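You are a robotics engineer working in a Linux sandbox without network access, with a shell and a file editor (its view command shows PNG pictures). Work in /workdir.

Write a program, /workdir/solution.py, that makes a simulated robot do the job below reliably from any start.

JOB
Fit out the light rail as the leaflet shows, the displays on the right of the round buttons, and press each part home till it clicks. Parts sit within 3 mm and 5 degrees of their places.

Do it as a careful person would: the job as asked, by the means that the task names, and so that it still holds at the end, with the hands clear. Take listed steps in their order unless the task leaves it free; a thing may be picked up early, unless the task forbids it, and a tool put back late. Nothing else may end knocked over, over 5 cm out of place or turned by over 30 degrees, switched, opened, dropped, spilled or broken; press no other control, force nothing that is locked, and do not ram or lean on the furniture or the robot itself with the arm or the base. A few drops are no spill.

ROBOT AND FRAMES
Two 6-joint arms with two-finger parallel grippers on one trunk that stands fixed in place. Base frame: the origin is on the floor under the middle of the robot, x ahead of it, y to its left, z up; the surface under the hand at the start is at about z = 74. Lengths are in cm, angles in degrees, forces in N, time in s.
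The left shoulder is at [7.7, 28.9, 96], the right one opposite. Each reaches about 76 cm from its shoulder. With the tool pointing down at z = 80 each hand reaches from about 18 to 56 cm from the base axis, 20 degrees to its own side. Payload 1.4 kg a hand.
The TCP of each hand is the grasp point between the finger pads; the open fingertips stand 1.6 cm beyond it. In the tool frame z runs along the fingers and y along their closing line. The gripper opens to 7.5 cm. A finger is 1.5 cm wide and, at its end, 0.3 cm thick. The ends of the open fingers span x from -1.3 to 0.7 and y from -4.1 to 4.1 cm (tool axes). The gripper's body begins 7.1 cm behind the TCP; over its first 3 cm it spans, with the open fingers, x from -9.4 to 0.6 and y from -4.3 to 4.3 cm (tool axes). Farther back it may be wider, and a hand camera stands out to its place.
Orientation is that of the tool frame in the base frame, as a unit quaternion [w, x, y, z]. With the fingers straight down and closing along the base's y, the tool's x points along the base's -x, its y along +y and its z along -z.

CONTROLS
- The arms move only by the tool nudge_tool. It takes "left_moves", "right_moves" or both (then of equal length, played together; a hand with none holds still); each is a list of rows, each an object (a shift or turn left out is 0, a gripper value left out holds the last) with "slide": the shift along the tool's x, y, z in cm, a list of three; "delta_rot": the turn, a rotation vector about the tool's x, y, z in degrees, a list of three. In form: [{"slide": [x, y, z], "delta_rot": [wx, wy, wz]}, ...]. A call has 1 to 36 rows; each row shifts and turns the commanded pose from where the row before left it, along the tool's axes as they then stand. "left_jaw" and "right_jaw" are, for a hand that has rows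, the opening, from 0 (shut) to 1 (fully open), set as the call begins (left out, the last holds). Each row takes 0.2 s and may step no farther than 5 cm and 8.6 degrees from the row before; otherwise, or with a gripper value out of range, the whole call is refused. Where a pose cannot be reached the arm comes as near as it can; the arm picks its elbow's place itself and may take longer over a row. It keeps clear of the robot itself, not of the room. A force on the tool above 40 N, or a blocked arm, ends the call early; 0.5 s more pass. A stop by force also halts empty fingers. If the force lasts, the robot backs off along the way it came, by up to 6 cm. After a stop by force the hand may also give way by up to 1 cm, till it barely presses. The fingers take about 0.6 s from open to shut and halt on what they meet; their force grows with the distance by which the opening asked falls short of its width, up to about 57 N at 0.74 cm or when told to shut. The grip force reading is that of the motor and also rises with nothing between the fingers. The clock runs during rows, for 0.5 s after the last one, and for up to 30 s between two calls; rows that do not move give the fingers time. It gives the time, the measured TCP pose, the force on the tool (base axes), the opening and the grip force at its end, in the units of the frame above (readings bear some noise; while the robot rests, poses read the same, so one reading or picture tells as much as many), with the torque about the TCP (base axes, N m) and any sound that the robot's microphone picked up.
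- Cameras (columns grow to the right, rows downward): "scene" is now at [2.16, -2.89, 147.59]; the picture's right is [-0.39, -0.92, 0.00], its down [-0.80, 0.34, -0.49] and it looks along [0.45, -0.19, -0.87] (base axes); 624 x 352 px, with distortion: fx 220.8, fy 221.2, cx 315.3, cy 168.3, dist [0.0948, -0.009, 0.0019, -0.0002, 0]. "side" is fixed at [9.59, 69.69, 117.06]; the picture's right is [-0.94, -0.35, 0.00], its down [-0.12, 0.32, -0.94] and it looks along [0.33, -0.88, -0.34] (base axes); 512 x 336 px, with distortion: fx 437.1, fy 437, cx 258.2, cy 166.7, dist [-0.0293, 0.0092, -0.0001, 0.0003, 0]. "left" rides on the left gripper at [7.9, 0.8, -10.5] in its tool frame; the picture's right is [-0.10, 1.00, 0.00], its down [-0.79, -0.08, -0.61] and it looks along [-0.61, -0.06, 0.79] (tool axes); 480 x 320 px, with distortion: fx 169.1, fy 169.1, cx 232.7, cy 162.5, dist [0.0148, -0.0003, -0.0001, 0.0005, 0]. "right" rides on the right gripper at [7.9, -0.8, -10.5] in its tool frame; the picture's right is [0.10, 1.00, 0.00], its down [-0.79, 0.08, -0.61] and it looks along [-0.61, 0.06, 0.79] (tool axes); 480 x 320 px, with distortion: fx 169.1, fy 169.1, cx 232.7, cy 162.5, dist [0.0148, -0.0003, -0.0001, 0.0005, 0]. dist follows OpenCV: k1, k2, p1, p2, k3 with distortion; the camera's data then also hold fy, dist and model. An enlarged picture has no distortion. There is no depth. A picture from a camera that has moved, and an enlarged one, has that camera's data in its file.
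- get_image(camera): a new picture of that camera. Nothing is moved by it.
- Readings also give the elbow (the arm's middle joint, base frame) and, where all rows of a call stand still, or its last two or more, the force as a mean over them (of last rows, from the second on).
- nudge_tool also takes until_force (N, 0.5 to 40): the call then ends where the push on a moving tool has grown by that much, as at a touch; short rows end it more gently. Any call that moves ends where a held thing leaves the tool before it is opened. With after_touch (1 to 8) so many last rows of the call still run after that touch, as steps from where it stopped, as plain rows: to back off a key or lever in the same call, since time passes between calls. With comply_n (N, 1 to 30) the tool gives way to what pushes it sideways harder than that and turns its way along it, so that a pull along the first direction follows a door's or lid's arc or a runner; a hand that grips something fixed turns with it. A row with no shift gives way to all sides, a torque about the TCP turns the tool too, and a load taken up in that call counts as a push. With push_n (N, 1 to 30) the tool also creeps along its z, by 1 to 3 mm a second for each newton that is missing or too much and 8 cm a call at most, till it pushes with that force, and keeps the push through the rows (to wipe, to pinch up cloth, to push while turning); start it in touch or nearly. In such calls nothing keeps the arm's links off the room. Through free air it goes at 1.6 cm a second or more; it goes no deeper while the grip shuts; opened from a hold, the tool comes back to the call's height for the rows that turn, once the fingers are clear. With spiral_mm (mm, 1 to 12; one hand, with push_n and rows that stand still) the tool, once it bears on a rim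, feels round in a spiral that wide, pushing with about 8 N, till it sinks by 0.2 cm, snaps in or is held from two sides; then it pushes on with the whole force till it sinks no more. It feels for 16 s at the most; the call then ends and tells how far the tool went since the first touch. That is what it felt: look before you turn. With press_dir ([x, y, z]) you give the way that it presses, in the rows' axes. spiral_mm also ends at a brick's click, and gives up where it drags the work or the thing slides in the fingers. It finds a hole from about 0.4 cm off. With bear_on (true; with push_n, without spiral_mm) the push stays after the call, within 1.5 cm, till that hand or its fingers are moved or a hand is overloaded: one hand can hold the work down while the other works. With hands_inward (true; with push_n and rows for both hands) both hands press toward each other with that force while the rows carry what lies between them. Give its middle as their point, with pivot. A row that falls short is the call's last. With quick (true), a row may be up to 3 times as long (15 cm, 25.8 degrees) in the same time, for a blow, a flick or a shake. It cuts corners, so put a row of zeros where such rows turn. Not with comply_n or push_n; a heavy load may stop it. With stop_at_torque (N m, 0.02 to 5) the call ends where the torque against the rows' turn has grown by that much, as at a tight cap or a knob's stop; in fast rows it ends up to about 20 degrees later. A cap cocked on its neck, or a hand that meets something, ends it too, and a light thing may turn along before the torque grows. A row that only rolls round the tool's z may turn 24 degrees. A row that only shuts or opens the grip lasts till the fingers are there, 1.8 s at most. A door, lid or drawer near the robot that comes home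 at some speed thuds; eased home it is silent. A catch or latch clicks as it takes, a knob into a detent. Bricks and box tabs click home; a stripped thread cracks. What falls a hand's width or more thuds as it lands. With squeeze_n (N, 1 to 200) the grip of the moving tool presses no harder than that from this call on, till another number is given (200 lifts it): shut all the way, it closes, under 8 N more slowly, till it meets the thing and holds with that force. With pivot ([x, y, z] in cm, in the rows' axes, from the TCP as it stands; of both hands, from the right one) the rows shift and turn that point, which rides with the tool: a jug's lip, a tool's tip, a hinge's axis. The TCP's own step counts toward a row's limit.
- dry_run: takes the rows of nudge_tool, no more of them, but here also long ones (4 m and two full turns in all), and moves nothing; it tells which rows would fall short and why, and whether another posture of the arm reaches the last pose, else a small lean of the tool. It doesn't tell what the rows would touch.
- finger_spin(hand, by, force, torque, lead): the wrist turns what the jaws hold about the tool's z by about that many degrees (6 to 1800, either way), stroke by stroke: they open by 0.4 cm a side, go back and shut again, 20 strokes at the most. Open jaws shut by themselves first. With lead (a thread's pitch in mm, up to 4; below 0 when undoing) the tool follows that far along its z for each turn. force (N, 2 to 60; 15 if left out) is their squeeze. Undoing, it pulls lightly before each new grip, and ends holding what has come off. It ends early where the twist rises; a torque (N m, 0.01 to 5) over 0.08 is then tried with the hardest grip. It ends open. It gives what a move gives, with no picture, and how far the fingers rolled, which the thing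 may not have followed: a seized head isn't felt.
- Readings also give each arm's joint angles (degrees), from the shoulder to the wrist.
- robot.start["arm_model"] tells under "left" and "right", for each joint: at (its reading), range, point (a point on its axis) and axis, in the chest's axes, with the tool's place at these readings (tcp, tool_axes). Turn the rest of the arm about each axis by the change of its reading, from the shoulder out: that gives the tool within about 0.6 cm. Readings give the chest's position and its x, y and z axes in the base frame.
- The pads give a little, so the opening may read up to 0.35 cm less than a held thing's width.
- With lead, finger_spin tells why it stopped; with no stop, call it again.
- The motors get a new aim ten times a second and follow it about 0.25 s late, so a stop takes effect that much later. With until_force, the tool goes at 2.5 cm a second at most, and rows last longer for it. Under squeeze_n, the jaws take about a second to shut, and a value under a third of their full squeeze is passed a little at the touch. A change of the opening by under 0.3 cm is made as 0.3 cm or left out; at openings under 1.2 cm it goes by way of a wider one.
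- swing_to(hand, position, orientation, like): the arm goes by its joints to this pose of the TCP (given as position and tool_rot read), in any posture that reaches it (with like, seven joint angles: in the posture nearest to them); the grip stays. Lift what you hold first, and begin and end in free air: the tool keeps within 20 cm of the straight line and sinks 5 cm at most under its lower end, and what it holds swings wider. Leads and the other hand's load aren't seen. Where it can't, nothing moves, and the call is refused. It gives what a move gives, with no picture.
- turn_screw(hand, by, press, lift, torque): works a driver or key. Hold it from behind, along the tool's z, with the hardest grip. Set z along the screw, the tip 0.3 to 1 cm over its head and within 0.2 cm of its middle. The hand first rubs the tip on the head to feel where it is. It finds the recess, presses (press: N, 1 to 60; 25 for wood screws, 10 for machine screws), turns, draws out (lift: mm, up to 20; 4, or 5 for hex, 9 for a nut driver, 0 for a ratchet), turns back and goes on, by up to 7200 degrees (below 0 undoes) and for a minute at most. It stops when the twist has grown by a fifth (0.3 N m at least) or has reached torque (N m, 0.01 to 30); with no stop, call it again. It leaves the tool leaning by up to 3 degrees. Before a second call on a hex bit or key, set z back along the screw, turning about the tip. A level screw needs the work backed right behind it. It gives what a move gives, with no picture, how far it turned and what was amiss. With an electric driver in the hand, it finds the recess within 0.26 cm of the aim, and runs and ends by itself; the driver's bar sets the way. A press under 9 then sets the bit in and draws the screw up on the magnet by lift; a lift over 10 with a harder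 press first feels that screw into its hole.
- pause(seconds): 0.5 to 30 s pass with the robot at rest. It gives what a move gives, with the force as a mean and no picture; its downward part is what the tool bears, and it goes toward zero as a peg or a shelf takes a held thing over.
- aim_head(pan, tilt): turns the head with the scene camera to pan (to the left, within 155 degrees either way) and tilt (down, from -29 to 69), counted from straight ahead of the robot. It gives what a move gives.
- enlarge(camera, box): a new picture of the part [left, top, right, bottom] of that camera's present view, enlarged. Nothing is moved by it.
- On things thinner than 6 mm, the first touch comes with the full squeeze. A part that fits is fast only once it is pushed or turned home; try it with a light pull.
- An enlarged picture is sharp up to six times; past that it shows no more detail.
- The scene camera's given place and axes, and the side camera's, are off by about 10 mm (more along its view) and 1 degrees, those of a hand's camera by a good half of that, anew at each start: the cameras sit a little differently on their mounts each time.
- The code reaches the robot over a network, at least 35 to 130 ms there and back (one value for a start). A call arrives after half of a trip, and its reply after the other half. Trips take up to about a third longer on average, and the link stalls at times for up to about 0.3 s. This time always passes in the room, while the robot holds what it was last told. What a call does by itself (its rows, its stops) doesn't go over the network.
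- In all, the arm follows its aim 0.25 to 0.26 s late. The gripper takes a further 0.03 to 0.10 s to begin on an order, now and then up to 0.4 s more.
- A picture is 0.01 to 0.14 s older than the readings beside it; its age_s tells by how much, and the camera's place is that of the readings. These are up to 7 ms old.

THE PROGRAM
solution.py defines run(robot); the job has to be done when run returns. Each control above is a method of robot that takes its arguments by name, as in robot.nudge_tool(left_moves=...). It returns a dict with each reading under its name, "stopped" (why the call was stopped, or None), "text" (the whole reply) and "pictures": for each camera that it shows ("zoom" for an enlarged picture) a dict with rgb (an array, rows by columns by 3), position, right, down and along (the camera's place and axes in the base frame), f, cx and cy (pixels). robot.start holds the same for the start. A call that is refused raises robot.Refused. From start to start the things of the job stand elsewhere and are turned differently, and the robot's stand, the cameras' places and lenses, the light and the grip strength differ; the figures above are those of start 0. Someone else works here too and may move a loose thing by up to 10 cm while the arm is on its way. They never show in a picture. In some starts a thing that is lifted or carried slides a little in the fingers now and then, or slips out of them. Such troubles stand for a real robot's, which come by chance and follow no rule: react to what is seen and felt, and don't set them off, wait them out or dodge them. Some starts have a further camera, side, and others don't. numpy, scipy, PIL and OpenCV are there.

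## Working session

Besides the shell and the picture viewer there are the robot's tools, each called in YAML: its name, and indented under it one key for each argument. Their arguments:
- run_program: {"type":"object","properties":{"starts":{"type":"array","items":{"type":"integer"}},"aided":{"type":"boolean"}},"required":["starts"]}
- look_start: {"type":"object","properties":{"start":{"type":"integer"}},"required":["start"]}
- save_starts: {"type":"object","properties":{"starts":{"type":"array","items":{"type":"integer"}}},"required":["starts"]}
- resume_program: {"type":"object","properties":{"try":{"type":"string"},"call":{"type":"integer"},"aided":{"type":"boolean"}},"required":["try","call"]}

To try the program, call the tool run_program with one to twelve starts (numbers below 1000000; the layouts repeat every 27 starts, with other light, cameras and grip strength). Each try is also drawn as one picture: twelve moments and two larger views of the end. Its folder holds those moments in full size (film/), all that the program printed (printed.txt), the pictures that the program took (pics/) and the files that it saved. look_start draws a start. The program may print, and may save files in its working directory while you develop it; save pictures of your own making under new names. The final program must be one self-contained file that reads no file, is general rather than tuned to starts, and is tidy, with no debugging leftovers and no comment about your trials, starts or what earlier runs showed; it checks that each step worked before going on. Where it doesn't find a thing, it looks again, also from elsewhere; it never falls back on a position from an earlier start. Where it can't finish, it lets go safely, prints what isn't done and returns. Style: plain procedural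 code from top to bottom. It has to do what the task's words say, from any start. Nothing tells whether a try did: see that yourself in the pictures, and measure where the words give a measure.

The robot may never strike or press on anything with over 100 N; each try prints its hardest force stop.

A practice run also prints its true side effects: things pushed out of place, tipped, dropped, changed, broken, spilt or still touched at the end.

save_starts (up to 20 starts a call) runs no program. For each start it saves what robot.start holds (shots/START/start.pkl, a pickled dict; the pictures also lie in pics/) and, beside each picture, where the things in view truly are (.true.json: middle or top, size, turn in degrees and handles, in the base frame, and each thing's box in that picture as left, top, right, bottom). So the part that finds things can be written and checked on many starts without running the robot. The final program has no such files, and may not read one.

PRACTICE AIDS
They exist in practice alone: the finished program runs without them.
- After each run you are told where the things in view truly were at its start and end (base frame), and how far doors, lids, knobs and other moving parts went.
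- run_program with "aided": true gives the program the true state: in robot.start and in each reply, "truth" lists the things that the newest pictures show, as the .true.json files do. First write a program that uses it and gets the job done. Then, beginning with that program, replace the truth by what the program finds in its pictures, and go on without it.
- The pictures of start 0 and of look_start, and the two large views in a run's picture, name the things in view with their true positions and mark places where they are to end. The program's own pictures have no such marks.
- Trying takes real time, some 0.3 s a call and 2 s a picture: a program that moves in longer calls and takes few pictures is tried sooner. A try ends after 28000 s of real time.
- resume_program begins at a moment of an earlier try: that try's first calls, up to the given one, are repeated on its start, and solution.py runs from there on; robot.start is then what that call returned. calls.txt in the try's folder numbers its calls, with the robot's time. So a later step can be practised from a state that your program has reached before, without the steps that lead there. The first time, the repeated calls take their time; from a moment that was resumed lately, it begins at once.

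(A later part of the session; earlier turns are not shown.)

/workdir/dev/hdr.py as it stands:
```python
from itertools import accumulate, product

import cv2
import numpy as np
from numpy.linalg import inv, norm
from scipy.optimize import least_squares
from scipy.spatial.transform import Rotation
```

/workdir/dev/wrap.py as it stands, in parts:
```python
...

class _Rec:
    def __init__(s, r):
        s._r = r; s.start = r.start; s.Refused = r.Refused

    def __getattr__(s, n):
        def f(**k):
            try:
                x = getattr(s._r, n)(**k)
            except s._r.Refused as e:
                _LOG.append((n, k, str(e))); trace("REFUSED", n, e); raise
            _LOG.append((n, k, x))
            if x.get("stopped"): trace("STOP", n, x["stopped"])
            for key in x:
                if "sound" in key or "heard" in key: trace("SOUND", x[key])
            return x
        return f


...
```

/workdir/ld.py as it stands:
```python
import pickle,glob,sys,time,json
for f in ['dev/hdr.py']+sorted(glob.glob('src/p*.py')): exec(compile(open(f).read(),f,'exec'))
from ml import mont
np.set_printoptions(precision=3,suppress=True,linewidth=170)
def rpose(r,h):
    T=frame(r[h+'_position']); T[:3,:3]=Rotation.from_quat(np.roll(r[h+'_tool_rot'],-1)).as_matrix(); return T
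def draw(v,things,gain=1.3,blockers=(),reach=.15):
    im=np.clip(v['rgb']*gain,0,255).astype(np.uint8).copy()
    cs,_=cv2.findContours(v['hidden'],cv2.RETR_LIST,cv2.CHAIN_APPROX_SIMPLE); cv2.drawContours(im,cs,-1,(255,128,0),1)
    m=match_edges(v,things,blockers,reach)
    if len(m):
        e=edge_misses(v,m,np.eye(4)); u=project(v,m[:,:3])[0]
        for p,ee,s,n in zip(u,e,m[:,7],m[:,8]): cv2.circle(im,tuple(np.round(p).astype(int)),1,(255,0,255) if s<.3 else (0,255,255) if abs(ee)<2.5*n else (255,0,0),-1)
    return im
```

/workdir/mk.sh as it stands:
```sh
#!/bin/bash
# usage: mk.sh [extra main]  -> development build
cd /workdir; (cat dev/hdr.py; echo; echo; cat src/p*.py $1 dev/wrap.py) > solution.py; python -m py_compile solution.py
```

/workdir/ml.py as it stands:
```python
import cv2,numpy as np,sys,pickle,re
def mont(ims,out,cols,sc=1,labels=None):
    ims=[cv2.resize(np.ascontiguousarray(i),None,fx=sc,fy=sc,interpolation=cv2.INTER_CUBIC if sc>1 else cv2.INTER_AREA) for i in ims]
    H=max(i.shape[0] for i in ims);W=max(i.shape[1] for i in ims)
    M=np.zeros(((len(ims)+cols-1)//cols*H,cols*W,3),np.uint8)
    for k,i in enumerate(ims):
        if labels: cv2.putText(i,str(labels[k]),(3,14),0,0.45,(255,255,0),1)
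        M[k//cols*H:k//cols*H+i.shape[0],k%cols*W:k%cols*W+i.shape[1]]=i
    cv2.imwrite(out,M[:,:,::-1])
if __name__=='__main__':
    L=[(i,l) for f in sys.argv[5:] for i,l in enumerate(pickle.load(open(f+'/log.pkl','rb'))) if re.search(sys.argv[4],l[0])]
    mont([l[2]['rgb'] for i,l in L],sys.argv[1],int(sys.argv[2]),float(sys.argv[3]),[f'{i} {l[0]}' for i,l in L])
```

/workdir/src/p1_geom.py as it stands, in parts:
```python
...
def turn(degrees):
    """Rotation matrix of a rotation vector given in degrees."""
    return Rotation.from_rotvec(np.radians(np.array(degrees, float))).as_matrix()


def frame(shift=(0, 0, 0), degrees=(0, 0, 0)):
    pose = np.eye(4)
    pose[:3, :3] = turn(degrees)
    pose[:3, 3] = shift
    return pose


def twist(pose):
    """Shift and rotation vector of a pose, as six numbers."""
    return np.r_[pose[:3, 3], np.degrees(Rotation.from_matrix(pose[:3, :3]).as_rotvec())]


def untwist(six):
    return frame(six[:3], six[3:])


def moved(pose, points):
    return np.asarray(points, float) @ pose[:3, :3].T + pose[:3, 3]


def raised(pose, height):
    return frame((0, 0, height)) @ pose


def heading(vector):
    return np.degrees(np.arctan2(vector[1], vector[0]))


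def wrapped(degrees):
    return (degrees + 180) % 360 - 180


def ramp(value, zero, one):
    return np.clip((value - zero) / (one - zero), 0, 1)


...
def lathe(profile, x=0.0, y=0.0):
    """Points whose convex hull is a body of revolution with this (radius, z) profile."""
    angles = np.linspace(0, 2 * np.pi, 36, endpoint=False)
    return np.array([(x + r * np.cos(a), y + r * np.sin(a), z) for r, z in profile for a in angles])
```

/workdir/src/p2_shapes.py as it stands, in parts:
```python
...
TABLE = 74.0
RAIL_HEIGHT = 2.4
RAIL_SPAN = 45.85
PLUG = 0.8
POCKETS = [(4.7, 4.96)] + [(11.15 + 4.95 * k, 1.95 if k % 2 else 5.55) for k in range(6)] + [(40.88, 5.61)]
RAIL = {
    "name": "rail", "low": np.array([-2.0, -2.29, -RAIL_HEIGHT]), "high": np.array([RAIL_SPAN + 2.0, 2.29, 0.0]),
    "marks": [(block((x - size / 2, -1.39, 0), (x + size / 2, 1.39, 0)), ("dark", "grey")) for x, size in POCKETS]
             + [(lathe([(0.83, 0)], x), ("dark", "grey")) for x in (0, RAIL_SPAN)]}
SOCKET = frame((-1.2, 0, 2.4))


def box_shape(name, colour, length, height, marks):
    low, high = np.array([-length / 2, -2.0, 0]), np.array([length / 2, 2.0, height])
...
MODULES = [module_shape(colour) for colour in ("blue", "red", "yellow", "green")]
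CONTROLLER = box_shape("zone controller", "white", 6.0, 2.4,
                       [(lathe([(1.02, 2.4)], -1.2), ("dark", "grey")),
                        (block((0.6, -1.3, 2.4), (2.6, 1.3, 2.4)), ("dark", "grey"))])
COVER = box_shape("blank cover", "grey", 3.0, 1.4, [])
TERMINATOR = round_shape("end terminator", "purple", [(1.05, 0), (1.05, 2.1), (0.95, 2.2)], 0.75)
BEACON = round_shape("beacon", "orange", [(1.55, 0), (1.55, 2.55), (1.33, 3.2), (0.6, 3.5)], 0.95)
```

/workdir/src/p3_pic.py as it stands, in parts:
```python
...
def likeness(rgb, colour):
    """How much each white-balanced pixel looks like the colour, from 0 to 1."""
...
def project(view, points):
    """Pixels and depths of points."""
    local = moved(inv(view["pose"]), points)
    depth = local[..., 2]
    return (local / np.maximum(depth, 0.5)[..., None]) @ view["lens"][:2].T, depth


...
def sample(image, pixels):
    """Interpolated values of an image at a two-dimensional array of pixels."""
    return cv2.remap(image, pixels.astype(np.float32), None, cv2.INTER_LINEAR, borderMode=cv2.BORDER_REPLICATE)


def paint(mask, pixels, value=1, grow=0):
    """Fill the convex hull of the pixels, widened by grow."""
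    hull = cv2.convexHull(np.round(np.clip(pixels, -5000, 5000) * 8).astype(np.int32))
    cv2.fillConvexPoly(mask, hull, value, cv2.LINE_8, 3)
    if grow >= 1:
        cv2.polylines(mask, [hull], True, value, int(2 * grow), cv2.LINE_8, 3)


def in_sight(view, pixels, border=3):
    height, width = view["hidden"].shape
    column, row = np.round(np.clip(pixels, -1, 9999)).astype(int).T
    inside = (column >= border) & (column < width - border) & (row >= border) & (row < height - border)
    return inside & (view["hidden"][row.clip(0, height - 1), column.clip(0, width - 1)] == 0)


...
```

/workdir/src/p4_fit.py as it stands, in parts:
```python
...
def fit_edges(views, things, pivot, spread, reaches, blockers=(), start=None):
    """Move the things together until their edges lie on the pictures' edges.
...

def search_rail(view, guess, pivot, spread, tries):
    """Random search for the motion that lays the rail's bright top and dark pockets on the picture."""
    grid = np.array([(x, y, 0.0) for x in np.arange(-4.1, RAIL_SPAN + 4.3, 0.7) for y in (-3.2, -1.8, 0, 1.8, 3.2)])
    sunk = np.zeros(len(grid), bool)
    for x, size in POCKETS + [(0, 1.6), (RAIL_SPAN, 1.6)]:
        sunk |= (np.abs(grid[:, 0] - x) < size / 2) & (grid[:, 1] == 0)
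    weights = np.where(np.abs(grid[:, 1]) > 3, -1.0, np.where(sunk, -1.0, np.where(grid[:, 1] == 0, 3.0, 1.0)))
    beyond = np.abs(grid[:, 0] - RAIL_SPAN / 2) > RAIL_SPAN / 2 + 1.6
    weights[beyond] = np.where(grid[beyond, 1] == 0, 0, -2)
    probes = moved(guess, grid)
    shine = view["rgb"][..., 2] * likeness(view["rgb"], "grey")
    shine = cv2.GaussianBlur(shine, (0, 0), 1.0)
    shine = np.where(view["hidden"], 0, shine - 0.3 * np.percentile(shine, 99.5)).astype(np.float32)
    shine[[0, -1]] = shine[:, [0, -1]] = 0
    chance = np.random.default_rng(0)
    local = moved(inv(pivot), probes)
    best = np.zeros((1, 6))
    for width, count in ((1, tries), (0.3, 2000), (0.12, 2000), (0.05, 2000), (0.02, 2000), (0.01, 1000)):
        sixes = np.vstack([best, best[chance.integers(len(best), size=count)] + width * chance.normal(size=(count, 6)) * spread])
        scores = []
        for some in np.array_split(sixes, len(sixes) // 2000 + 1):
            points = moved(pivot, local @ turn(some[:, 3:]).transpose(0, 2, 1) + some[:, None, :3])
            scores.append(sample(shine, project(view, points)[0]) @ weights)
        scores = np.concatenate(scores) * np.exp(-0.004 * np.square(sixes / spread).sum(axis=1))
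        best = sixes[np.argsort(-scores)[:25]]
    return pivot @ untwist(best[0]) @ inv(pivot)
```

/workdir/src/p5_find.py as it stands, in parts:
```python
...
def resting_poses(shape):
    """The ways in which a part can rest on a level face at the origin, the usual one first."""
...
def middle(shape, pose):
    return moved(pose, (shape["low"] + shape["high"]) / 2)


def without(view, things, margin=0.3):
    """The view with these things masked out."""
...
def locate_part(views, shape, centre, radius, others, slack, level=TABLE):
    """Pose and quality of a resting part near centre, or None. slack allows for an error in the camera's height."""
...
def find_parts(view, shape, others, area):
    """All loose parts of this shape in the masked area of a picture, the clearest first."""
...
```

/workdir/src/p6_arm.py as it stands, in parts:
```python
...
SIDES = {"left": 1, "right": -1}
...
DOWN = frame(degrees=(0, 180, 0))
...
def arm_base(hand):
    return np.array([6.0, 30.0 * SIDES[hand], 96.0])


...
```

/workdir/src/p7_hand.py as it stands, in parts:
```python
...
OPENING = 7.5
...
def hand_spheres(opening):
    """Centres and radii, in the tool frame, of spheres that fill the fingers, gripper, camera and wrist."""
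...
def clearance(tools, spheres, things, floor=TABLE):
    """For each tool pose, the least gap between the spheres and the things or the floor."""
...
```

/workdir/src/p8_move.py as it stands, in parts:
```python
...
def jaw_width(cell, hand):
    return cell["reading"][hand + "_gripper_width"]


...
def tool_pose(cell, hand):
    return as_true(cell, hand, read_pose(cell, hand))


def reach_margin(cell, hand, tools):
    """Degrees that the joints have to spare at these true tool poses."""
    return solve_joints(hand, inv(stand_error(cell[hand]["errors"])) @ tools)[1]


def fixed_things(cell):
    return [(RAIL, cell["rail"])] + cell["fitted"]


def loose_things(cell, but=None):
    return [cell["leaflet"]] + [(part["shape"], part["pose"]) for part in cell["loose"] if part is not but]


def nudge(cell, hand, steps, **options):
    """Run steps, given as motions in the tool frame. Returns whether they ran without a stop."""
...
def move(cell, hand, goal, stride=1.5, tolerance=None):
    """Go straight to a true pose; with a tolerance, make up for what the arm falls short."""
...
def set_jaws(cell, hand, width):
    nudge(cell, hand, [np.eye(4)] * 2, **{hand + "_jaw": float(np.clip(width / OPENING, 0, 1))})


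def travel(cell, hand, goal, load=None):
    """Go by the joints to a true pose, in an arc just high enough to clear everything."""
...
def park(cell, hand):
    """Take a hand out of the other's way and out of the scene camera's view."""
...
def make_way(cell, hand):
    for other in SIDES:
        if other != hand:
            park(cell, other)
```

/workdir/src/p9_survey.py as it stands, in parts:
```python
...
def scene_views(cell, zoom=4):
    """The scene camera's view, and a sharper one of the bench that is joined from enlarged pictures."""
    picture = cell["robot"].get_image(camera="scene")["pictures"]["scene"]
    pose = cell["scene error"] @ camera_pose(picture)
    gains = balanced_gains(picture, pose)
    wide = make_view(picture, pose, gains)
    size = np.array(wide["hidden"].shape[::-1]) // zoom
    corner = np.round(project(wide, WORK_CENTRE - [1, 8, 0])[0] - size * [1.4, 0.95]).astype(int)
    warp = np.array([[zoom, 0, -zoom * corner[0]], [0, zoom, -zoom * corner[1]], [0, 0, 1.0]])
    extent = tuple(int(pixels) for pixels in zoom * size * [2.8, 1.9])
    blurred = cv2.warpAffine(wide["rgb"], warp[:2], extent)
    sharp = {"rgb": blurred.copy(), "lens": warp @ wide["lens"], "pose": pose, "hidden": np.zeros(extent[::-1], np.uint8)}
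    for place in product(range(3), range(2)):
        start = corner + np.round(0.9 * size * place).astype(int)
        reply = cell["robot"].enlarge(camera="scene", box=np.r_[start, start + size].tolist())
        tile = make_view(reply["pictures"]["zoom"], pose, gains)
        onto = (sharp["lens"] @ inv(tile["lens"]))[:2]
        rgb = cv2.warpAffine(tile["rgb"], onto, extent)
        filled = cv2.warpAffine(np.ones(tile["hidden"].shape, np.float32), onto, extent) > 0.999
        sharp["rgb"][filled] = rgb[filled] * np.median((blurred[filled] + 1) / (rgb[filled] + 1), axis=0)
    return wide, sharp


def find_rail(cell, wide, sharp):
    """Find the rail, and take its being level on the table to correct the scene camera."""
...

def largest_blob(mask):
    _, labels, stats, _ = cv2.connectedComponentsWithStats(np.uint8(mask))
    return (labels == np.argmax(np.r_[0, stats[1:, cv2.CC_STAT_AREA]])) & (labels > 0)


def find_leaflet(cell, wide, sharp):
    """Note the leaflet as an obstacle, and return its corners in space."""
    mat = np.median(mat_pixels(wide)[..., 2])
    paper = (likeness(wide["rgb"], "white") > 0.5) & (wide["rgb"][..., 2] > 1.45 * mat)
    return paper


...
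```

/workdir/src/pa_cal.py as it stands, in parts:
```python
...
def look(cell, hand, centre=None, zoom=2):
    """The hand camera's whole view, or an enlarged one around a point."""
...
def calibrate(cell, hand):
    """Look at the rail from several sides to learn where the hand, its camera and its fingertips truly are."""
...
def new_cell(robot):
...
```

```bash
cd /workdir; cat runs/007_*/out.txt; cat >> ld.py <<'EOF'
def trace(*a): print(*[f"{x:.2f}" if isinstance(x,(float,np.floating)) else x for x in a])
class Replay:
    class Refused(Exception): pass
    def __init__(s,d):
        s.start,s.L=pickle.load(open(d+'/log.pkl','rb')); s.i=0
    def __getattr__(s,n):
        def f(**k):
            e=s.L[s.i]; assert e[0]==n,(s.i,e[0],n); s.i+=1; return e[2]
        return f
def things(x):
    t=x.get('truth'); return t['things'] if isinstance(t,dict) else t
def u8(v,g=1.2): return np.clip(v['rgb']*g,0,255).astype(np.uint8).copy()
EOF
cat > t3.py <<'EOF'
from ld import *
ims=[]
for d in sorted(glob.glob('runs/007_*')):
    r=Replay(d); cell=new_cell(r); r.i=3
    wide,sharp=scene_views(cell); ok=find_rail(cell,wide,sharp)
    m=find_leaflet(cell,wide,sharp); im=u8(wide); im[m]=(255,0,255); ims.append(im[30:290,110:560])
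    if d.endswith('start6'): cv2.imwrite('v/b.png',draw(sharp,[(RAIL,cell['rail'])],1.1,reach=.25)[...,::-1])
mont(ims,'v/a.png',4,1)
print(r.L[0][2]['text'], r.L[0][2].keys())
EOF
OMP_NUM_THREADS=1 python t3.py
```

```text
[10] True [ 47.96  20.47  76.4   -0.    -0.   -90.03]
[10] cpu 1.53
[10] True [ 49.82  19.89  76.4   -0.    -0.   -90.7 ]
[10] cpu 1.59
[10] True [ 43.79   4.24  76.4    0.     0.   -89.68]
[10] cpu 1.55
[10] True [ 48.15  17.01  76.4    0.     0.   -88.6 ]
[10] cpu 1.56
[10] True [ 47.35   5.61  76.4   -0.    -0.   -90.48]
[10] cpu 1.60
[10] True [ 53.78  15.1   76.4   -0.    -0.   -90.31]
[10] cpu 1.58
[10] True [ 47.03  20.17  76.4   -0.    -0.   -90.85]
[10] cpu 1.51
[10] True [ 47.63  15.31  76.4   -0.    -0.   -90.11]
[10] cpu 1.51
t: 1.8
left_position: [12.03, 52.13, 99.98]
left_tool_rot: [0.001, -0.609, 0.793, 0.001]
left_wrist_force: [0.0, 1.8, 0.3]
left_wrist_torque: [0.03, -0.02, 0.0]
left_gripper_width: 7.5
left_grip_force: 0.1
left_joint angles: [-74.8, 0.2, 0.0, 99.8, 79.8, 90.0, 0.3]
left_elbow: [6.5, 32.0, 122.39]
right_position: [27.05, -44.86, 96.3]
right_tool_rot: [-0.002, 0.003, 1.0, -0.003]
right_wrist_force: [-0.6, -0.1, 0.3]
right_wrist_torque: [0.0, 0.01, 0.02]
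right_gripper_width: 7.5
right_grip_force: 0.0
right_joint angles: [-30.1, 5.1, 0.0, 103.2, 71.8, 90.4, -29.8]
right_elbow: [9.81, -32.19, 122.31]
chest position: [0.0, 0.02, 96.0]
chest axes: [[1.0, 0.0001, 0.0], [-0.0001, 1.0, 0.0], [0.0, 0.0, 1.0]]
head pan, tilt: [-8.4, 58.1] dict_keys(['stopped', 'text', 't', 'left_position', 'left_tool_rot', 'left_wrist_force', 'left_wrist_torque', 'left_gripper_width', 'left_grip_force', 'left_joint angles', 'left_elbow', 'right_position', 'right_tool_rot', 'right_wrist_force', 'right_wrist_torque', 'right_gripper_width', 'right_grip_force', 'right_joint angles', 'right_elbow', 'chest position', 'chest axes', 'head pan, tilt', 'truth', 'pictures'])
```

View /workdir/v/a.png

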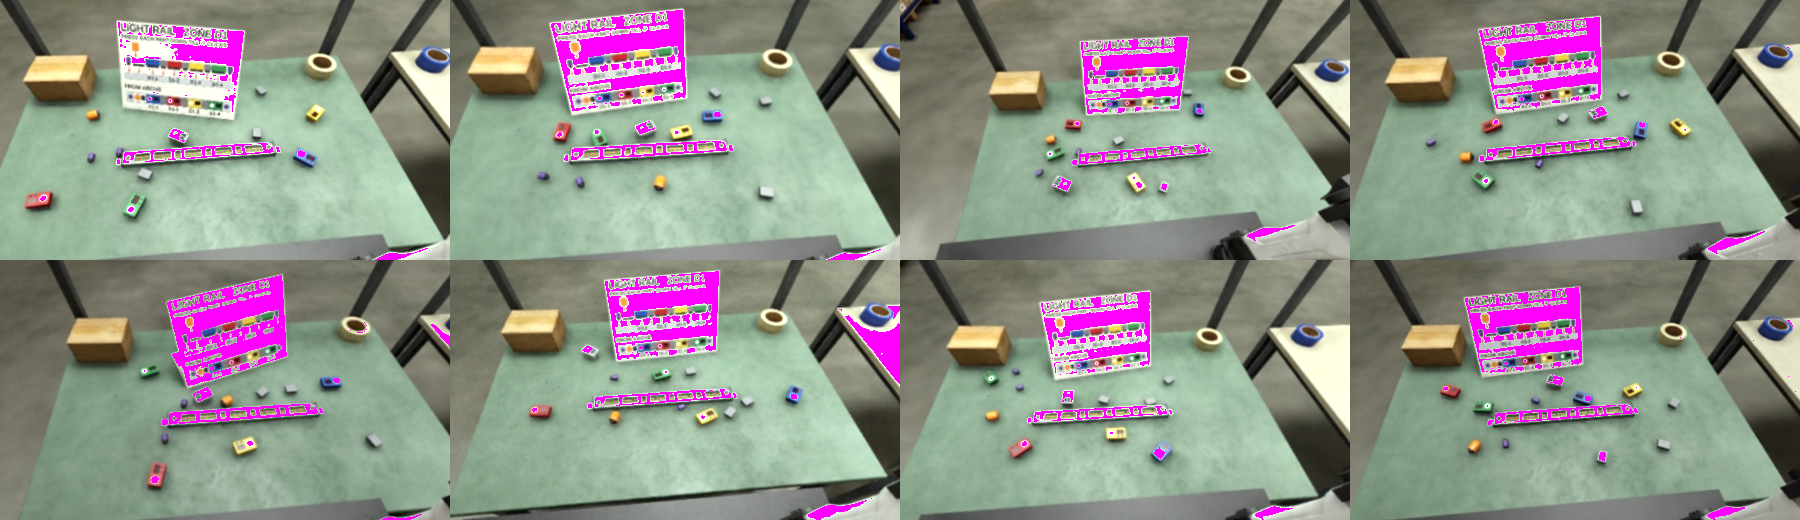

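View /workdir/v/b.png

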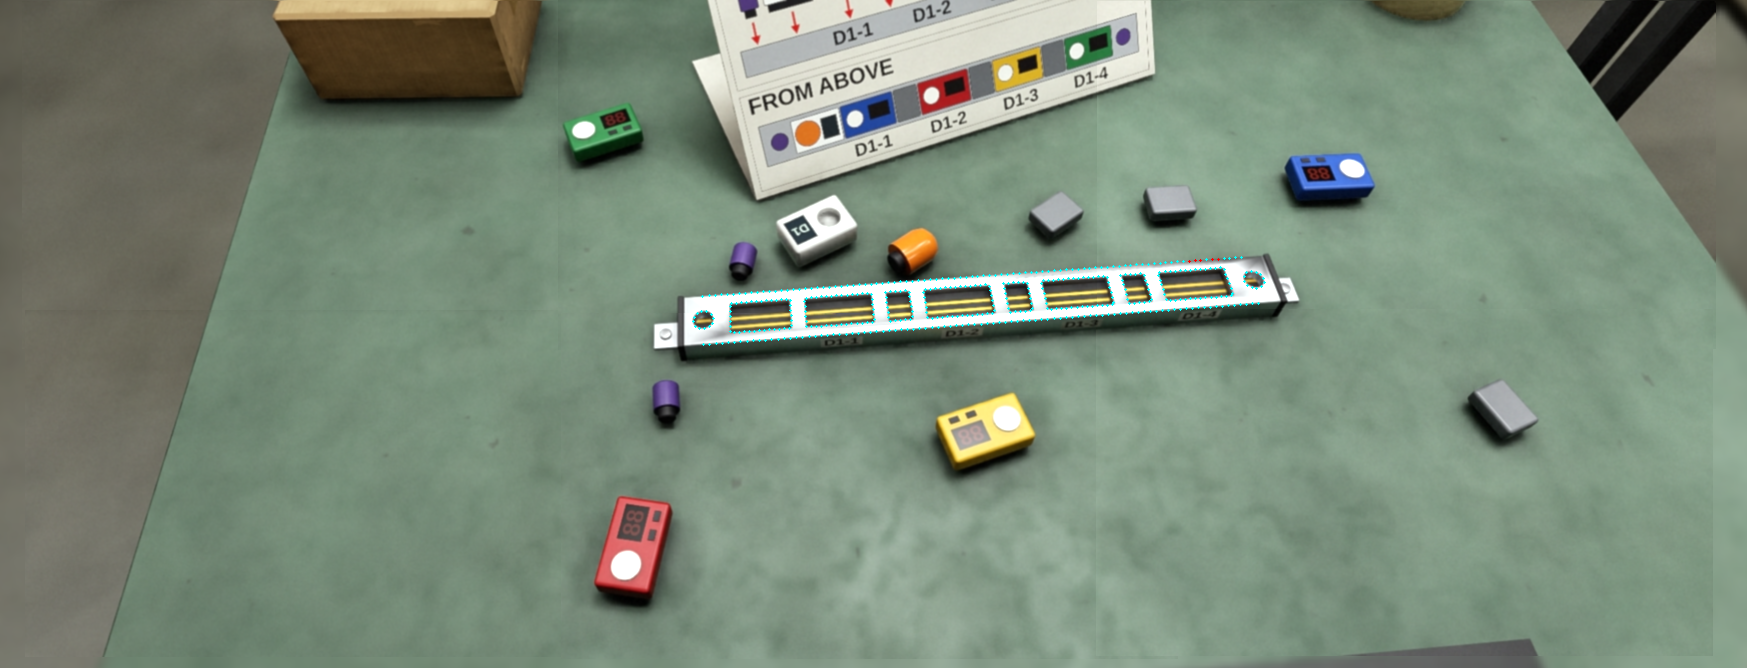

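```bash
cd /workdir; python - <<'EOF'
p='/workdir/src/p4_fit.py'; s=open(p).read()
i=s.index('def search_rail')
s=s[:i]+'''def search_bright(view, probes, weights, pivot, spread, tries):
    """Random search for the motion that puts probes of positive weight on bright grey and the others off it."""
    shine = cv2.GaussianBlur(view["rgb"][..., 2] * likeness(view["rgb"], "grey"), (0, 0), 1.0)
    shine = np.where(view["hidden"], 0, shine - 0.3 * np.percentile(shine, 99.5)).astype(np.float32)
    shine[[0, -1]] = shine[:, [0, -1]] = 0
    chance = np.random.default_rng(0)
    local = moved(inv(pivot), probes)
    best = np.zeros((1, 6))
    for width, count in ((1, tries), (0.3, 2000), (0.12, 2000), (0.05, 2000), (0.02, 2000), (0.01, 1000)):
        sixes = best[chance.integers(len(best), size=count)] + width * chance.normal(size=(count, 6)) * spread
        sixes, scores = np.vstack([best, sixes]), []
        for some in np.array_split(sixes, len(sixes) // 2000 + 1):
            points = moved(pivot, local @ turn(some[:, 3:]).transpose(0, 2, 1) + some[:, None, :3])
            scores.append(sample(shine, project(view, points)[0]) @ weights)
        scores = np.concatenate(scores) * np.exp(-0.004 * np.square(sixes / spread).sum(axis=1))
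        best = sixes[np.argsort(-scores)[:25]]
    return pivot @ untwist(best[0]) @ inv(pivot)


def search_rail(view, guess, pivot, spread, tries):
    """The motion that lays the empty rail's bright top and dark pockets on the picture."""
    grid = np.array([(x, y, 0.0) for x in np.arange(-4.1, RAIL_SPAN + 4.3, 0.7) for y in (-3.2, -1.8, 0, 1.8, 3.2)])
    sunk = np.zeros(len(grid), bool)
    for x, size in POCKETS + [(0, 1.6), (RAIL_SPAN, 1.6)]:
        sunk |= (np.abs(grid[:, 0] - x) < size / 2) & (grid[:, 1] == 0)
    weights = np.where(np.abs(grid[:, 1]) > 3, -1.0, np.where(sunk, -1.0, np.where(grid[:, 1] == 0, 3.0, 1.0)))
    beyond = np.abs(grid[:, 0] - RAIL_SPAN / 2) > RAIL_SPAN / 2 + 1.6
    weights[beyond] = np.where(grid[beyond, 1] == 0, 0, -2)
    return search_bright(view, moved(guess, grid), weights, pivot, spread, tries)


'''
open(p,'w').write(s)
p='/workdir/src/p2_shapes.py'; s=open(p).read()
s=s.replace('''SOCKET = frame((-1.2, 0, 2.4))
''','''SOCKET = frame((-1.2, 0, 2.4))
LEAFLET = {"name": "leaflet", "low": np.array([-21.0, -0.5, 0]), "high": np.array([21.0, 1.5, 30.0])}
LEAFLET_LEAN = frame(degrees=(-28, 0, 0))
''')
open(p,'w').write(s)
p='/workdir/src/p9_survey.py'; s=open(p).read()
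i=s.index('def largest_blob')
s=s[:i]+'''def find_leaflet(cell, wide):
    """Find the leaflet behind the rail, and return the modules in the order in which it shows them."""
    pivot = cell["rail"] @ frame((RAIL_SPAN / 2, 21, -RAIL_HEIGHT))
    grid = np.array([(x, 0, z) for x in np.arange(-23.25, 23.3, 1.5) for z in np.arange(-2.25, 32.3, 1.5)])
    weights = np.where((grid == grid.clip(LEAFLET["low"], LEAFLET["high"])).all(axis=1), 1.0, -1.0)
    guess = pivot @ LEAFLET_LEAN
    pose = search_bright(wide, moved(guess, grid), weights, pivot, np.array([10, 5, 0.1, 1, 0.3, 15]), 10000) @ guess
    cell["leaflet"] = (LEAFLET, pose)
    page = np.array([[(x, 0, z) for x in np.arange(-20, 20, 0.3)] for z in np.arange(2, 29, 0.3)])
    page = sample(wide["rgb"], project(wide, moved(pose, page))[0])
    peaks = [cv2.minMaxLoc(cv2.blur(likeness(page, module["colour"]), (9, 5))) for module in MODULES]
    trace("leaflet", twist(inv(guess) @ pose), [(round(p[1], 2), p[3]) for p in peaks])
    if min(peak[1] for peak in peaks) < 0.4:
        return None
    return [MODULES[index] for index in np.argsort([peak[3][0] for peak in peaks])]


def survey(cell, sharp, shapes):
    """Note where the bare mat is, and where the loose parts of these shapes lie."""
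    mat = cv2.morphologyEx(np.uint8(likeness(cv2.blur(sharp["rgb"], (5, 5)), "mat") > 0.5), cv2.MORPH_OPEN, np.ones((9, 9)))
    _, labels, stats, _ = cv2.connectedComponentsWithStats(mat)
    bench = np.zeros_like(mat)
    paint(bench, np.argwhere(labels == 1 + np.argmax(stats[1:, cv2.CC_STAT_AREA]))[:, ::-1])
    cell["bench"] = dict(sharp, hidden=1 - bench)
    others = fixed_things(cell) + [cell["leaflet"]]
    cell["loose"] = []
    for shape in MODULES + [BEACON, TERMINATOR, CONTROLLER, COVER]:
        wanted = sum(other is shape for other in shapes)
        if wanted:
            area = without(cell["bench"], others)["hidden"] == 0
            for match in find_parts(sharp, shape, others, area)[:wanted]:
                cell["loose"].append({"shape": shape, "pose": match["pose"], "match": match})
                others.append((shape, match["pose"]))


'''
open(p,'w').write(s)
EOF
cat >> ld.py <<'EOF'
ALL=MODULES+[BEACON,TERMINATOR,TERMINATOR,CONTROLLER,COVER,COVER,COVER]
def tname(sh): return 'light module' if 'module' in sh['name'] else sh['name']
def compare(cell,T):
    out=[];P=[]
    for p in cell['loose']:
        sh=p['shape'];c=moved(p['pose'],(sh['low']+sh['high']-[0,0,PLUG])/2)
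        t=min([t for t in T if t['name']==tname(sh)],key=lambda t:norm(c-t['centre']))
        dy=wrapped(heading(p['pose'][:3,2 if sh['round'] else 0])-t['yaw']); dy=wrapped(2*dy)/2 if sh is COVER else dy
        P.append((sh,c-t['centre'],dy,np.degrees(np.arccos(p['pose'][2,2].clip(-1,1)))-t['tilt'],p.get('match')))
    m=np.median([p[1] for p in P],0)
    for sh,e,dy,dt,ma in P:
        if norm(e-m)>1.5 or abs(dy)>10 or abs(dt)>10: out.append(f"{sh['name']} {(e-m).round(1)} yaw {dy:.0f} tilt {dt:.0f} q {ma['quality']:.2f} s {ma['share']:.2f}")
    return len(P),m.round(1),out
EOF
cat > t3.py <<'EOF'
from ld import *
ims=[]
for d in sorted(sum([glob.glob(a) for a in sys.argv[1:]],[])):
    r=Replay(d); cell=new_cell(r); r.i=[e[0] for e in r.L].index('get_image'); T=things(r.L[r.i][2])
    wide,sharp=scene_views(cell); ok=find_rail(cell,wide,sharp)
    m=find_leaflet(cell,wide); im=u8(wide)
    c=project(wide,moved(cell['leaflet'][1],[(-21,0,0),(21,0,0),(21,0,30),(-21,0,30)]))[0]
    cv2.polylines(im,[np.round(c).astype(np.int32)],True,(255,0,255)); ims.append(im[20:180,190:400])
    t0=time.time(); survey(cell,sharp,ALL); print(d,round(time.time()-t0,1),compare(cell,T))
mont(ims,'v/a.png',4,1.6)
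EOF
OMP_NUM_THREADS=1 python t3.py 'runs/007_*'
```

```text
leaflet [ -6.643  -1.37   -0.674  -0.323   6.066 -11.319] [(1.0, (39, 7)), (1.0, (64, 6)), (1.0, (89, 5)), (1.0, (111, 51))]
runs/007_start11 6.0 (11, array([ 0.,  0., -0.]), [])
leaflet [-5.636 -0.372 -0.134  0.27  -2.951  5.433] [(1.0, (40, 7)), (1.0, (65, 6)), (1.0, (90, 6)), (1.0, (112, 51))]
runs/007_start12 6.2 (11, array([ 1.6, -0.6,  0. ]), [])
leaflet [ 0.677  3.097  1.691  0.182  1.424 -2.874] [(1.0, (39, 7)), (1.0, (65, 7)), (1.0, (91, 8)), (1.0, (113, 54))]
runs/007_start3 8.0 (11, array([ 0.9, -1.2, -0. ]), ['end terminator [-0.1 -0.   0.1] yaw 96 tilt -0 q 0.85 s 0.91'])
leaflet [-0.825  0.986  0.613  0.308 -1.779  3.27 ] [(1.0, (39, 7)), (1.0, (64, 6)), (1.0, (90, 6)), (1.0, (112, 52))]
runs/007_start5 6.2 (11, array([ 0.9,  1.8, -0. ]), ['end terminator [-1.2  0.1  0.1] yaw -176 tilt -0 q 0.84 s 0.70'])
leaflet [ 1.263 -1.835 -0.945 -0.38  -7.945 15.072] [(1.0, (35, 51)), (1.0, (66, 6)), (1.0, (91, 6)), (1.0, (111, 51))]
runs/007_start6 7.0 (11, array([-0.8,  0.2, -0. ]), [])
leaflet [ 3.944  1.452  0.831  0.179 -1.559  2.765] [(1.0, (34, 51)), (1.0, (65, 6)), (1.0, (90, 6)), (1.0, (112, 51))]
runs/007_start7 6.2 (11, array([ 0.7, -0.3, -0. ]), [])
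leaflet [ 2.434  1.314  0.754  0.165 -2.78   5.32 ] [(1.0, (35, 51)), (1.0, (65, 6)), (1.0, (91, 7)), (1.0, (113, 52))]
runs/007_start8 7.2 (11, array([-1.1, -0.3, -0. ]), [])
leaflet [-10.247   1.093   0.536  -0.286  -2.135   3.983] [(1.0, (40, 7)), (1.0, (64, 6)), (1.0, (85, 50)), (1.0, (110, 51))]
runs/007_start9 6.2 (11, array([-0.4, -0.1, -0. ]), ['end terminator [-0.8 -0.1  0.1] yaw 179 tilt -0 q 0.87 s 0.75'])
```

View /workdir/v/a.png

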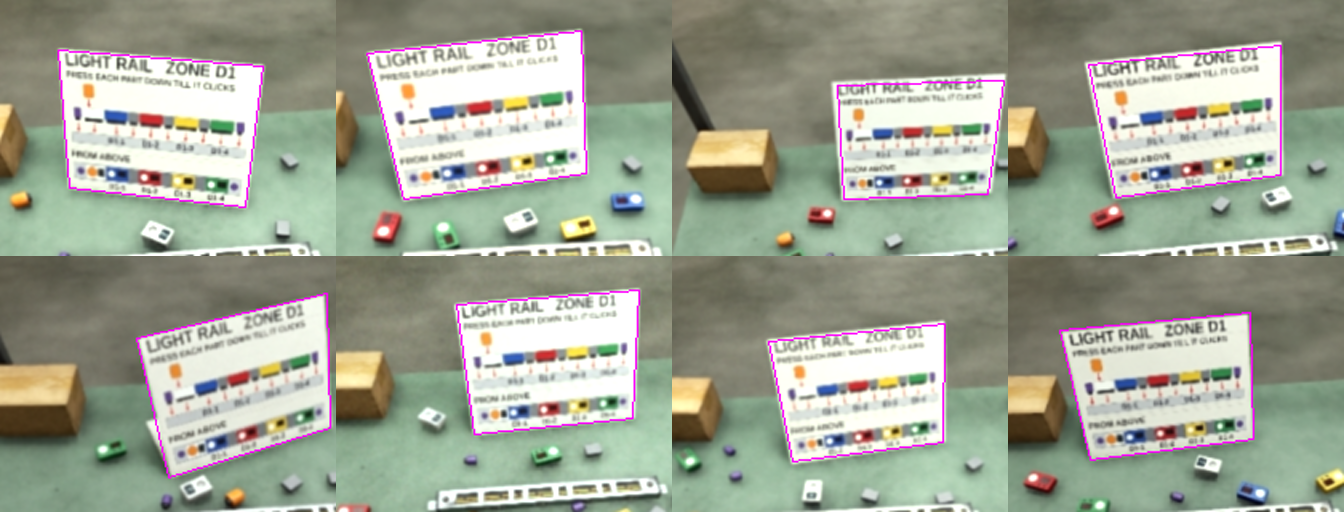

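```bash
cd /workdir; sed -i '/trace("leaflet"/d' src/p9_survey.py; cat > src/pb_plan.py <<'EOF'
# ---------------------------------------------------------------- planning

PAD = np.array([-0.1, 0, 0.6])
TIP_CORNERS = [(-1.3, 0, 1.6), (0.7, 0, 1.6)]
JAW_GAP = 1.7
STAGING_COST = 2.5


def twins(shape, pose):
    """The poses that look the same as this one."""
    step = 15 if shape["round"] else 180 if shape is COVER else 360
    return np.array([pose @ frame(degrees=(0, 0, spin)) for spin in range(0, 360, step)])


def nearest_twin(shape, pose, other):
    spin = heading((inv(pose) @ other)[:, 0])
    return pose @ frame(degrees=(0, 0, spin if shape["round"] else 180 * round(spin / 180) if shape is COVER else 0))


def grip_width(shape, grasp):
    return np.abs(grasp[..., :3, 1]).round() @ (shape["high"] - shape["low"])


def list_grasps(shape):
    """Tool poses in the part's frame, each with the fingers as deep as the table and the rail allow."""
    centre, half = (shape["low"] + shape["high"]) / 2, (shape["high"] - shape["low"]) / 2
    grasps = []
    for yaw, tilt in product(range(0, 360, 90 if shape is COVER or shape is CONTROLLER else 180), range(-180, 180, 5)):
        grasp = frame(centre, (0, 0, yaw)) @ frame(degrees=(0, tilt, 0)) @ DOWN @ frame(-PAD)
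        way = grasp[:3, 2]
        tips = (moved(grasp, TIP_CORNERS) - centre) * np.sign(way)
        excess = np.maximum(tips.max(axis=0) - half + 0.25, 0) * (np.abs(way) > 0.45)
        grasps.append(frame(-np.sign(way) * excess) @ grasp)
    return np.array(grasps)


def hover_pose(tool):
    return raised(tool @ frame((0, 0, -3)), 2.5)


def stance_costs(cell, part, poses, grasps, seated):
    """How awkward it is to hold the part at each pose (rows) with each hand and grasp (columns)."""
    tools = poses[:, None] @ grasps
    openings = np.broadcast_to(grip_width(part["shape"], grasps) + (0 if seated else JAW_GAP), tools.shape[:2])
    tilt = np.degrees(np.arccos(np.clip(-tools[..., 2, 2], -1, 1)))
    usable = (tilt < 63) & (np.abs(tools[..., 2, 1]) < 0.15)
    costs = np.full((len(SIDES),) + tilt.shape, np.inf)
    for cost, hand in zip(costs, SIDES):
        spare = np.minimum(reach_margin(cell, hand, tools[usable]), reach_margin(cell, hand, hover_pose(tools[usable])))
        cost[usable] = np.where(spare > 4, 2.5 * ramp(spare, 18, 4) ** 2, np.inf)
    for opening in np.unique(openings):
        some = np.isfinite(costs).any(axis=0) & (openings == opening)
        spheres = hand_spheres(opening)
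        known, unsure = (fixed_things(cell), []) if seated else ([], fixed_things(cell))
        gap = clearance(tools[some], spheres, unsure + loose_things(cell, part), -np.inf)
        free = (clearance(tools[some], spheres, known) > 0.12) & (gap > 0)
        costs[:, some] += np.where(free, 3 * ramp(gap, 1.2, 0) ** 2, np.inf)
    return np.hstack(costs + (1.5 if seated else 0.8) * (tilt / 45) ** 2)


def staging_poses(cell, part):
    """Poses at a few free spots between the arms where the part may be set down to be taken anew."""
    spots = np.array([frame((x, y, TABLE)) for x in range(24, 62, 2) for y in range(-24, 25, 2)])
    room = clearance(raised(spots, 1), np.zeros((1, 4)), fixed_things(cell) + loose_things(cell, part), -np.inf)
    for edge in lathe([(5, 0)])[::9]:
        room *= in_sight(cell["bench"], project(cell["bench"], spots[:, :3, 3] + edge)[0], 0)
    distance = np.max([norm((spots[:, :3, 3] - arm_base(hand))[:, :2], axis=1) for hand in SIDES], axis=0)
    chosen = []
    for index in np.argsort(distance - 4 * np.minimum(room, 8)):
        if room[index] > 5 and len(chosen) < 4 and all(norm(spots[index] - spot) > 9 for spot in chosen):
            chosen.append(spots[index])
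    rests = resting_poses(part["shape"])
    rests = rests[:1] if rests[0][2, :3] @ part["pose"][2, :3] > 0.9 else rests
    return np.array([spot @ frame(degrees=(0, 0, yaw)) @ rest
                     for spot, yaw, rest in product(chosen, range(0, 360, 20), rests)]).reshape(-1, 4, 4)


def plan_transfer(cell, part, seat):
    """The first leg of the easiest way of a part to its seat, by way of staging spots where need be."""
    grasps = list_grasps(part["shape"])
    sources, targets = twins(part["shape"], part["pose"]), twins(part["shape"], seat)
    taking, fitting = stance_costs(cell, part, sources, grasps, False), stance_costs(cell, part, targets, grasps, True)
    leaving = fitting
    if (taking.min(axis=0) + fitting.min(axis=0)).min() > STAGING_COST:
        spots = staging_poses(cell, part)
        staging, targets = stance_costs(cell, part, spots, grasps, False), np.concatenate([targets, spots])
        for _ in range(4):
            onward = (staging + leaving.min(axis=0)).min(axis=1, keepdims=True)
            leaving = np.vstack([fitting, staging + STAGING_COST + onward])
    totals = taking.min(axis=0) + leaving.min(axis=0)
    best = np.argmin(totals)
    target = np.argmin(leaving[:, best])
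    return {"cost": totals[best], "part": part, "hand": list(SIDES)[best // len(grasps)], "grasp": grasps[best % len(grasps)],
            "source": sources[np.argmin(taking[:, best])], "target": targets[target], "final": target < len(fitting)}


def list_seats(cell, modules):
    """Shape and pose of every part on the finished rail, the narrow ones before their wide neighbours."""
    seats = [(COVER, x) for x, _ in POCKETS[2::2]] + [(TERMINATOR, RAIL_SPAN), (TERMINATOR, 0)]
    seats += [(module, x) for module, (x, _) in zip(modules, POCKETS[1::2])] + [(CONTROLLER, POCKETS[0][0])]
    seats = [(shape, cell["rail"] @ frame((x, 0, 0))) for shape, x in seats]
    return seats + [(BEACON, seats[-1][1] @ SOCKET)]


EOF
cat > t4.py <<'EOF'
from ld import *
def tl(T): return round(np.degrees(np.arcsin(np.clip(T[2,0],-1,1))))
for d in sorted(sum([glob.glob(a) for a in sys.argv[1:]],[])):
    r=Replay(d); cell=new_cell(r); r.i=[e[0] for e in r.L].index('get_image'); T=things(r.L[r.i][2])
    wide,sharp=scene_views(cell); ok=find_rail(cell,wide,sharp)
    mods=find_leaflet(cell,wide); survey(cell,sharp,ALL); t0=time.time(); out=[]
    for shape,seat in list_seats(cell,mods):
        s=shape['name'].split()[-1][:3]
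        for k in range(4):
            p=min([plan_transfer(cell,q,seat) for q in cell['loose'] if q['shape'] is shape],key=lambda p:p['cost'])
            s+=f" {p['hand'][0]}{p['cost']:.1f}({tl(p['source']@p['grasp'])},{tl(p['target']@p['grasp'])})"
            if p['final'] or not np.isfinite(p['cost']): break
            p['part']['pose']=p['target']
        cell['loose']=[q for q in cell['loose'] if q is not p['part']]; cell['fitted'].append((shape,seat)); out.append(s)
    print(d,round(time.time()-t0,1),' | '.join(out))
EOF
OMP_NUM_THREADS=1 python t4.py 'runs/007_*'
```

```text
runs/007_start11 1.9 cov r0.5(-20,-20) | cov l1.0(-25,-25) | cov linf(0,0) | ter l5.2(0,0) r2.7(35,-55) | ter linf(-90,0) | mod r1.2(-30,-30) | mod l0.3(-15,-15) | mod r1.0(-30,-30) | mod l2.5(0,0) r0.0(0,0) | con l2.8(-20,-20) l0.0(0,0) | bea linf(-90,0)
runs/007_start12 1.7 cov r1.0(-25,-25) | cov r1.8(-40,-40) | cov r4.3(-50,-50) | ter l3.2(35,-55) | ter l4.8(0,0) l2.3(-45,45) | mod linf(0,0) | mod l0.6(-20,-20) | mod r2.0(15,15) | mod l2.7(-15,-15) r0.0(0,0) | con l2.8(-35,-35) | bea r4.8(0,0) l2.3(-45,45)
runs/007_start3 1.8 cov r0.0(0,0) | cov r0.1(5,5) | cov linf(0,0) | ter l4.8(0,0) r2.3(-45,45) | ter l6.4(-5,-5) l2.3(-45,45) | mod r3.5(-35,-35) r0.0(0,0) | mod linf(0,0) | mod r0.0(0,0) | mod l2.5(0,0) r0.0(0,0) | con l0.0(-5,-5) | bea l2.3(-45,45)
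runs/007_start5 1.8 cov l1.3(-30,-30) | cov r1.4(-35,-35) | cov r4.7(-45,-45) | ter l5.0(-10,-10) r2.4(-45,45) | ter r5.3(5,5) l2.3(-45,45) | mod r1.0(-25,-25) | mod l3.4(-30,-30) r0.1(-10,-10) | mod r1.6(-10,-10) | mod r1.6(-30,-30) | con r3.0(-25,-25) l0.0(0,0) | bea l2.4(-45,45)
runs/007_start6 1.4 cov r0.0(0,0) | cov r0.0(0,0) | cov r0.1(-10,-10) | ter l5.1(-5,-5) r2.5(-45,45) | ter r5.6(-30,-30) l2.3(-45,45) | mod r2.4(-40,-40) | mod r0.0(0,0) | mod r0.0(0,0) | mod linf(0,0) | con r3.1(-20,-20) l0.2(-10,-10) | bea r5.4(-5,-5) l2.3(-45,45)
runs/007_start7 1.3 cov r0.7(-25,-25) | cov r0.3(-15,-15) | cov r1.1(-30,-30) | ter linf(-90,0) | ter linf(-90,0) | mod r3.7(-15,-15) l1.0(-30,-30) | mod l3.3(0,0) r0.8(-25,-25) | mod r0.0(5,5) | mod linf(0,0) | con linf(0,0) | bea l5.8(-25,-25) l2.3(-45,45)
runs/007_start8 1.1 cov r0.5(-20,-20) | cov r0.2(-5,-5) | cov r0.5(-20,-20) | ter l6.6(35,35) r2.3(-45,45) | ter linf(-90,0) | mod l0.7(-25,-25) | mod l2.6(0,0) r0.1(-10,-10) | mod r0.0(0,0) | mod l4.0(-40,-40) r0.0(0,0) | con l1.7(-15,-15) | bea l2.7(35,-55)
runs/007_start9 1.5 cov r0.2(-10,-10) | cov r0.0(0,0) | cov r0.0(0,0) | ter l4.8(0,0) r2.3(-45,45) | ter r5.5(-30,-30) l2.3(-45,45) | mod r2.9(-10,-10) l0.1(-5,-5) | mod l3.6(-35,-35) r0.0(-5,-5) | mod r0.1(-10,-10) | mod l2.5(0,0) r0.0(0,0) | con r4.2(-45,-45) l0.0(0,0) | bea l4.8(0,0) l2.3(-45,45)
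```

```bash
cd /workdir; cat > src/pc_do.py <<'EOF'
# ---------------------------------------------------------------- taking and fitting a part

def relocate(cell, hand, part):
    """Find a loose part anew with a hand's camera, close by or else farther around."""
    shape, centre = part["shape"], middle(part["shape"], part["pose"])
    others = fixed_things(cell) + loose_things(cell, part)
    match = locate_part([look(cell, hand, centre)], shape, centre, 2.5, others, 0.4)
    if match is None:
        match = locate_part([look(cell, hand)], shape, centre, 12, others, 0.4)
        if match is not None:
            centre = middle(shape, match["pose"])
            match = locate_part([look(cell, hand, centre)], shape, centre, 2.5, others, 0.4)
    if match is not None:
        trace("  seen", twist(inv(part["pose"]) @ nearest_twin(shape, match["pose"], part["pose"])), match["quality"], match["share"])
        part["pose"] = match["pose"]
    return match is not None


def take(cell, plan):
    """Grip and lift the part. Returns its pose in the tool frame, or None."""
    hand, part, grasp = plan["hand"], plan["part"], plan["grasp"]
    shape, width = part["shape"], grip_width(part["shape"], grasp)
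    make_way(cell, hand)
    set_jaws(cell, hand, OPENING)
    travel(cell, hand, hover_pose(plan["source"] @ grasp))
    if not relocate(cell, hand, part):
        return None
    source = nearest_twin(shape, part["pose"], plan["source"])
    change = twist(inv(plan["source"]) @ source)
    if norm(change[:3]) > 1.5 or norm(change[3:]) > 10:
        return None
    set_jaws(cell, hand, width + JAW_GAP)
    move(cell, hand, raised(source @ grasp, 1.2) @ frame((0, 0, -1)))
    trace("  above", twist(inv(source) @ tool_pose(cell, hand) @ frame((0, 0, 1)) @ inv(grasp)))
    move(cell, hand, source @ grasp, 0.7, 0.15)
    trace("  at", twist(inv(source) @ tool_pose(cell, hand) @ inv(grasp)), cell["reading"][hand + "_wrist_force"])
    look(cell, hand, middle(shape, source))
    set_jaws(cell, hand, 0)
    trace("  shut", jaw_width(cell, hand), cell["reading"][hand + "_grip_force"], cell["reading"][hand + "_wrist_force"])
    move(cell, hand, raised(source @ grasp, 1.5), 0.7)
    move(cell, hand, hover_pose(source @ grasp))
    if abs(jaw_width(cell, hand) - width) > 0.5:
        return None
    return inv(grasp)


def measure_held(cell, hand, views, shape, held):
    tool = tool_pose(cell, hand)
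    fit = fit_edges(views, [(shape, tool @ held)], tool @ frame(PAD), np.array([0.4, 0.05, 0.4, 1, 6, 1]), (0.4, 0.25, 0.15, 0.1))
    trace("  held", twist(inv(tool @ frame(PAD)) @ fit["motion"] @ tool @ frame(PAD)), fit["share"], fit["count"])
    return inv(tool) @ fit["motion"] @ tool @ held


def set_down(cell, plan, held):
    hand, part, target = plan["hand"], plan["part"], plan["target"]
    goal = target @ inv(held)
    travel(cell, hand, hover_pose(goal), (part["shape"], held))
    move(cell, hand, raised(goal, 0.8))
    move(cell, hand, raised(goal, -0.1), 0.3)
    trace("  down", twist(inv(target) @ tool_pose(cell, hand) @ held), cell["reading"][hand + "_wrist_force"])
    set_jaws(cell, hand, jaw_width(cell, hand) + JAW_GAP)
    move(cell, hand, hover_pose(goal))
    part["pose"] = target
    relocate(cell, hand, part)


def insert(cell, plan, held):
    hand, part, seat = plan["hand"], plan["part"], plan["target"]
    shape = part["shape"]
    travel(cell, hand, hover_pose(raised(seat, 1) @ inv(held)), (shape, held))
    seen = seat
    for height in (PLUG + 0.9, PLUG + 0.4, None):
        views = [look(cell, hand), look(cell, hand, seat[:3, 3])]
        held = measure_held(cell, hand, views, shape, held)
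        tool = tool_pose(cell, hand)
        fit = fit_edges(views, fixed_things(cell), seat, np.array([0.4] * 3 + [0.8] * 3), (0.5, 0.3, 0.15, 0.1),
                        [(shape, tool @ held), (shape, tool @ held @ frame((0, 0, -PLUG)))], seen @ inv(seat))
        seen = fit["motion"] @ seat
        trace("  rail", twist(inv(seat) @ seen), fit["share"], fit["count"], "off", twist(inv(seen) @ tool @ held))
        if height:
            move(cell, hand, raised(seen, height) @ inv(held), 1)
    down = tool[:3, :3].T @ [0, 0, -1]
    nudge(cell, hand, [np.eye(4)] * 10, push_n=28, spiral_mm=3, press_dir=down.tolist())
    trace("  pushed", twist(inv(seen) @ tool_pose(cell, hand) @ held), cell["reading"][hand + "_wrist_force"], extra(cell))
    look(cell, hand, seat[:3, 3])
    set_jaws(cell, hand, jaw_width(cell, hand) + JAW_GAP)
    trace("  open", extra(cell))
    move(cell, hand, hover_pose(seen @ inv(held)))
    look(cell, hand, seat[:3, 3])
    cell["loose"] = [other for other in cell["loose"] if other is not part]
    cell["fitted"].append((shape, seat))
    return True


def run(robot):
    cell = new_cell(robot)
    for hand in SIDES:
        park(cell, hand)
    cell["reading"] = robot.aim_head(pan=-5, tilt=55)
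    wide, sharp = scene_views(cell)
    find_rail(cell, wide, sharp)
    seats = list_seats(cell, find_leaflet(cell, wide))
    survey(cell, sharp, [shape for shape, _ in seats])
    for hand in SIDES:
        trace(calibrate(cell, hand), cell[hand]["errors"])
    for shape, seat in seats:
        for _ in range(5):
            plan = min((plan_transfer(cell, part, seat) for part in cell["loose"] if part["shape"] is shape),
                       key=lambda plan: plan["cost"])
            trace(shape["name"], plan["hand"], plan["cost"], plan["final"], tilts(plan), plan["source"][:2, 3], plan["target"][:2, 3])
            if np.isinf(plan["cost"]):
                break
            held = take(cell, plan)
            if held is None:
                continue
            tool = tool_pose(cell, plan["hand"])
            held = measure_held(cell, plan["hand"], [look(cell, plan["hand"], middle(shape, tool @ held))], shape, held)
            if not plan["final"]:
                set_down(cell, plan, held)
            elif insert(cell, plan, held):
                break
    for hand in SIDES:
        park(cell, hand)
EOF
python - <<'EOF'
p='/workdir/dev/wrap.py'; s=open(p).read()
s=s.replace('''class _Rec:''','''def extra(cell):
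    keep = [l for l in cell["reading"]["text"].splitlines() if not l.startswith(("left_", "right_", "chest", "head"))]
    return " / ".join(keep)


def tilts(p):
    return [round(np.degrees(np.arcsin(np.clip((p[k] @ p["grasp"])[2, 0], -1, 1)))) for k in ("source", "target")]


class _Rec:''')
open(p,'w').write(s)
EOF
./mk.sh
```

```text
(no output)
```

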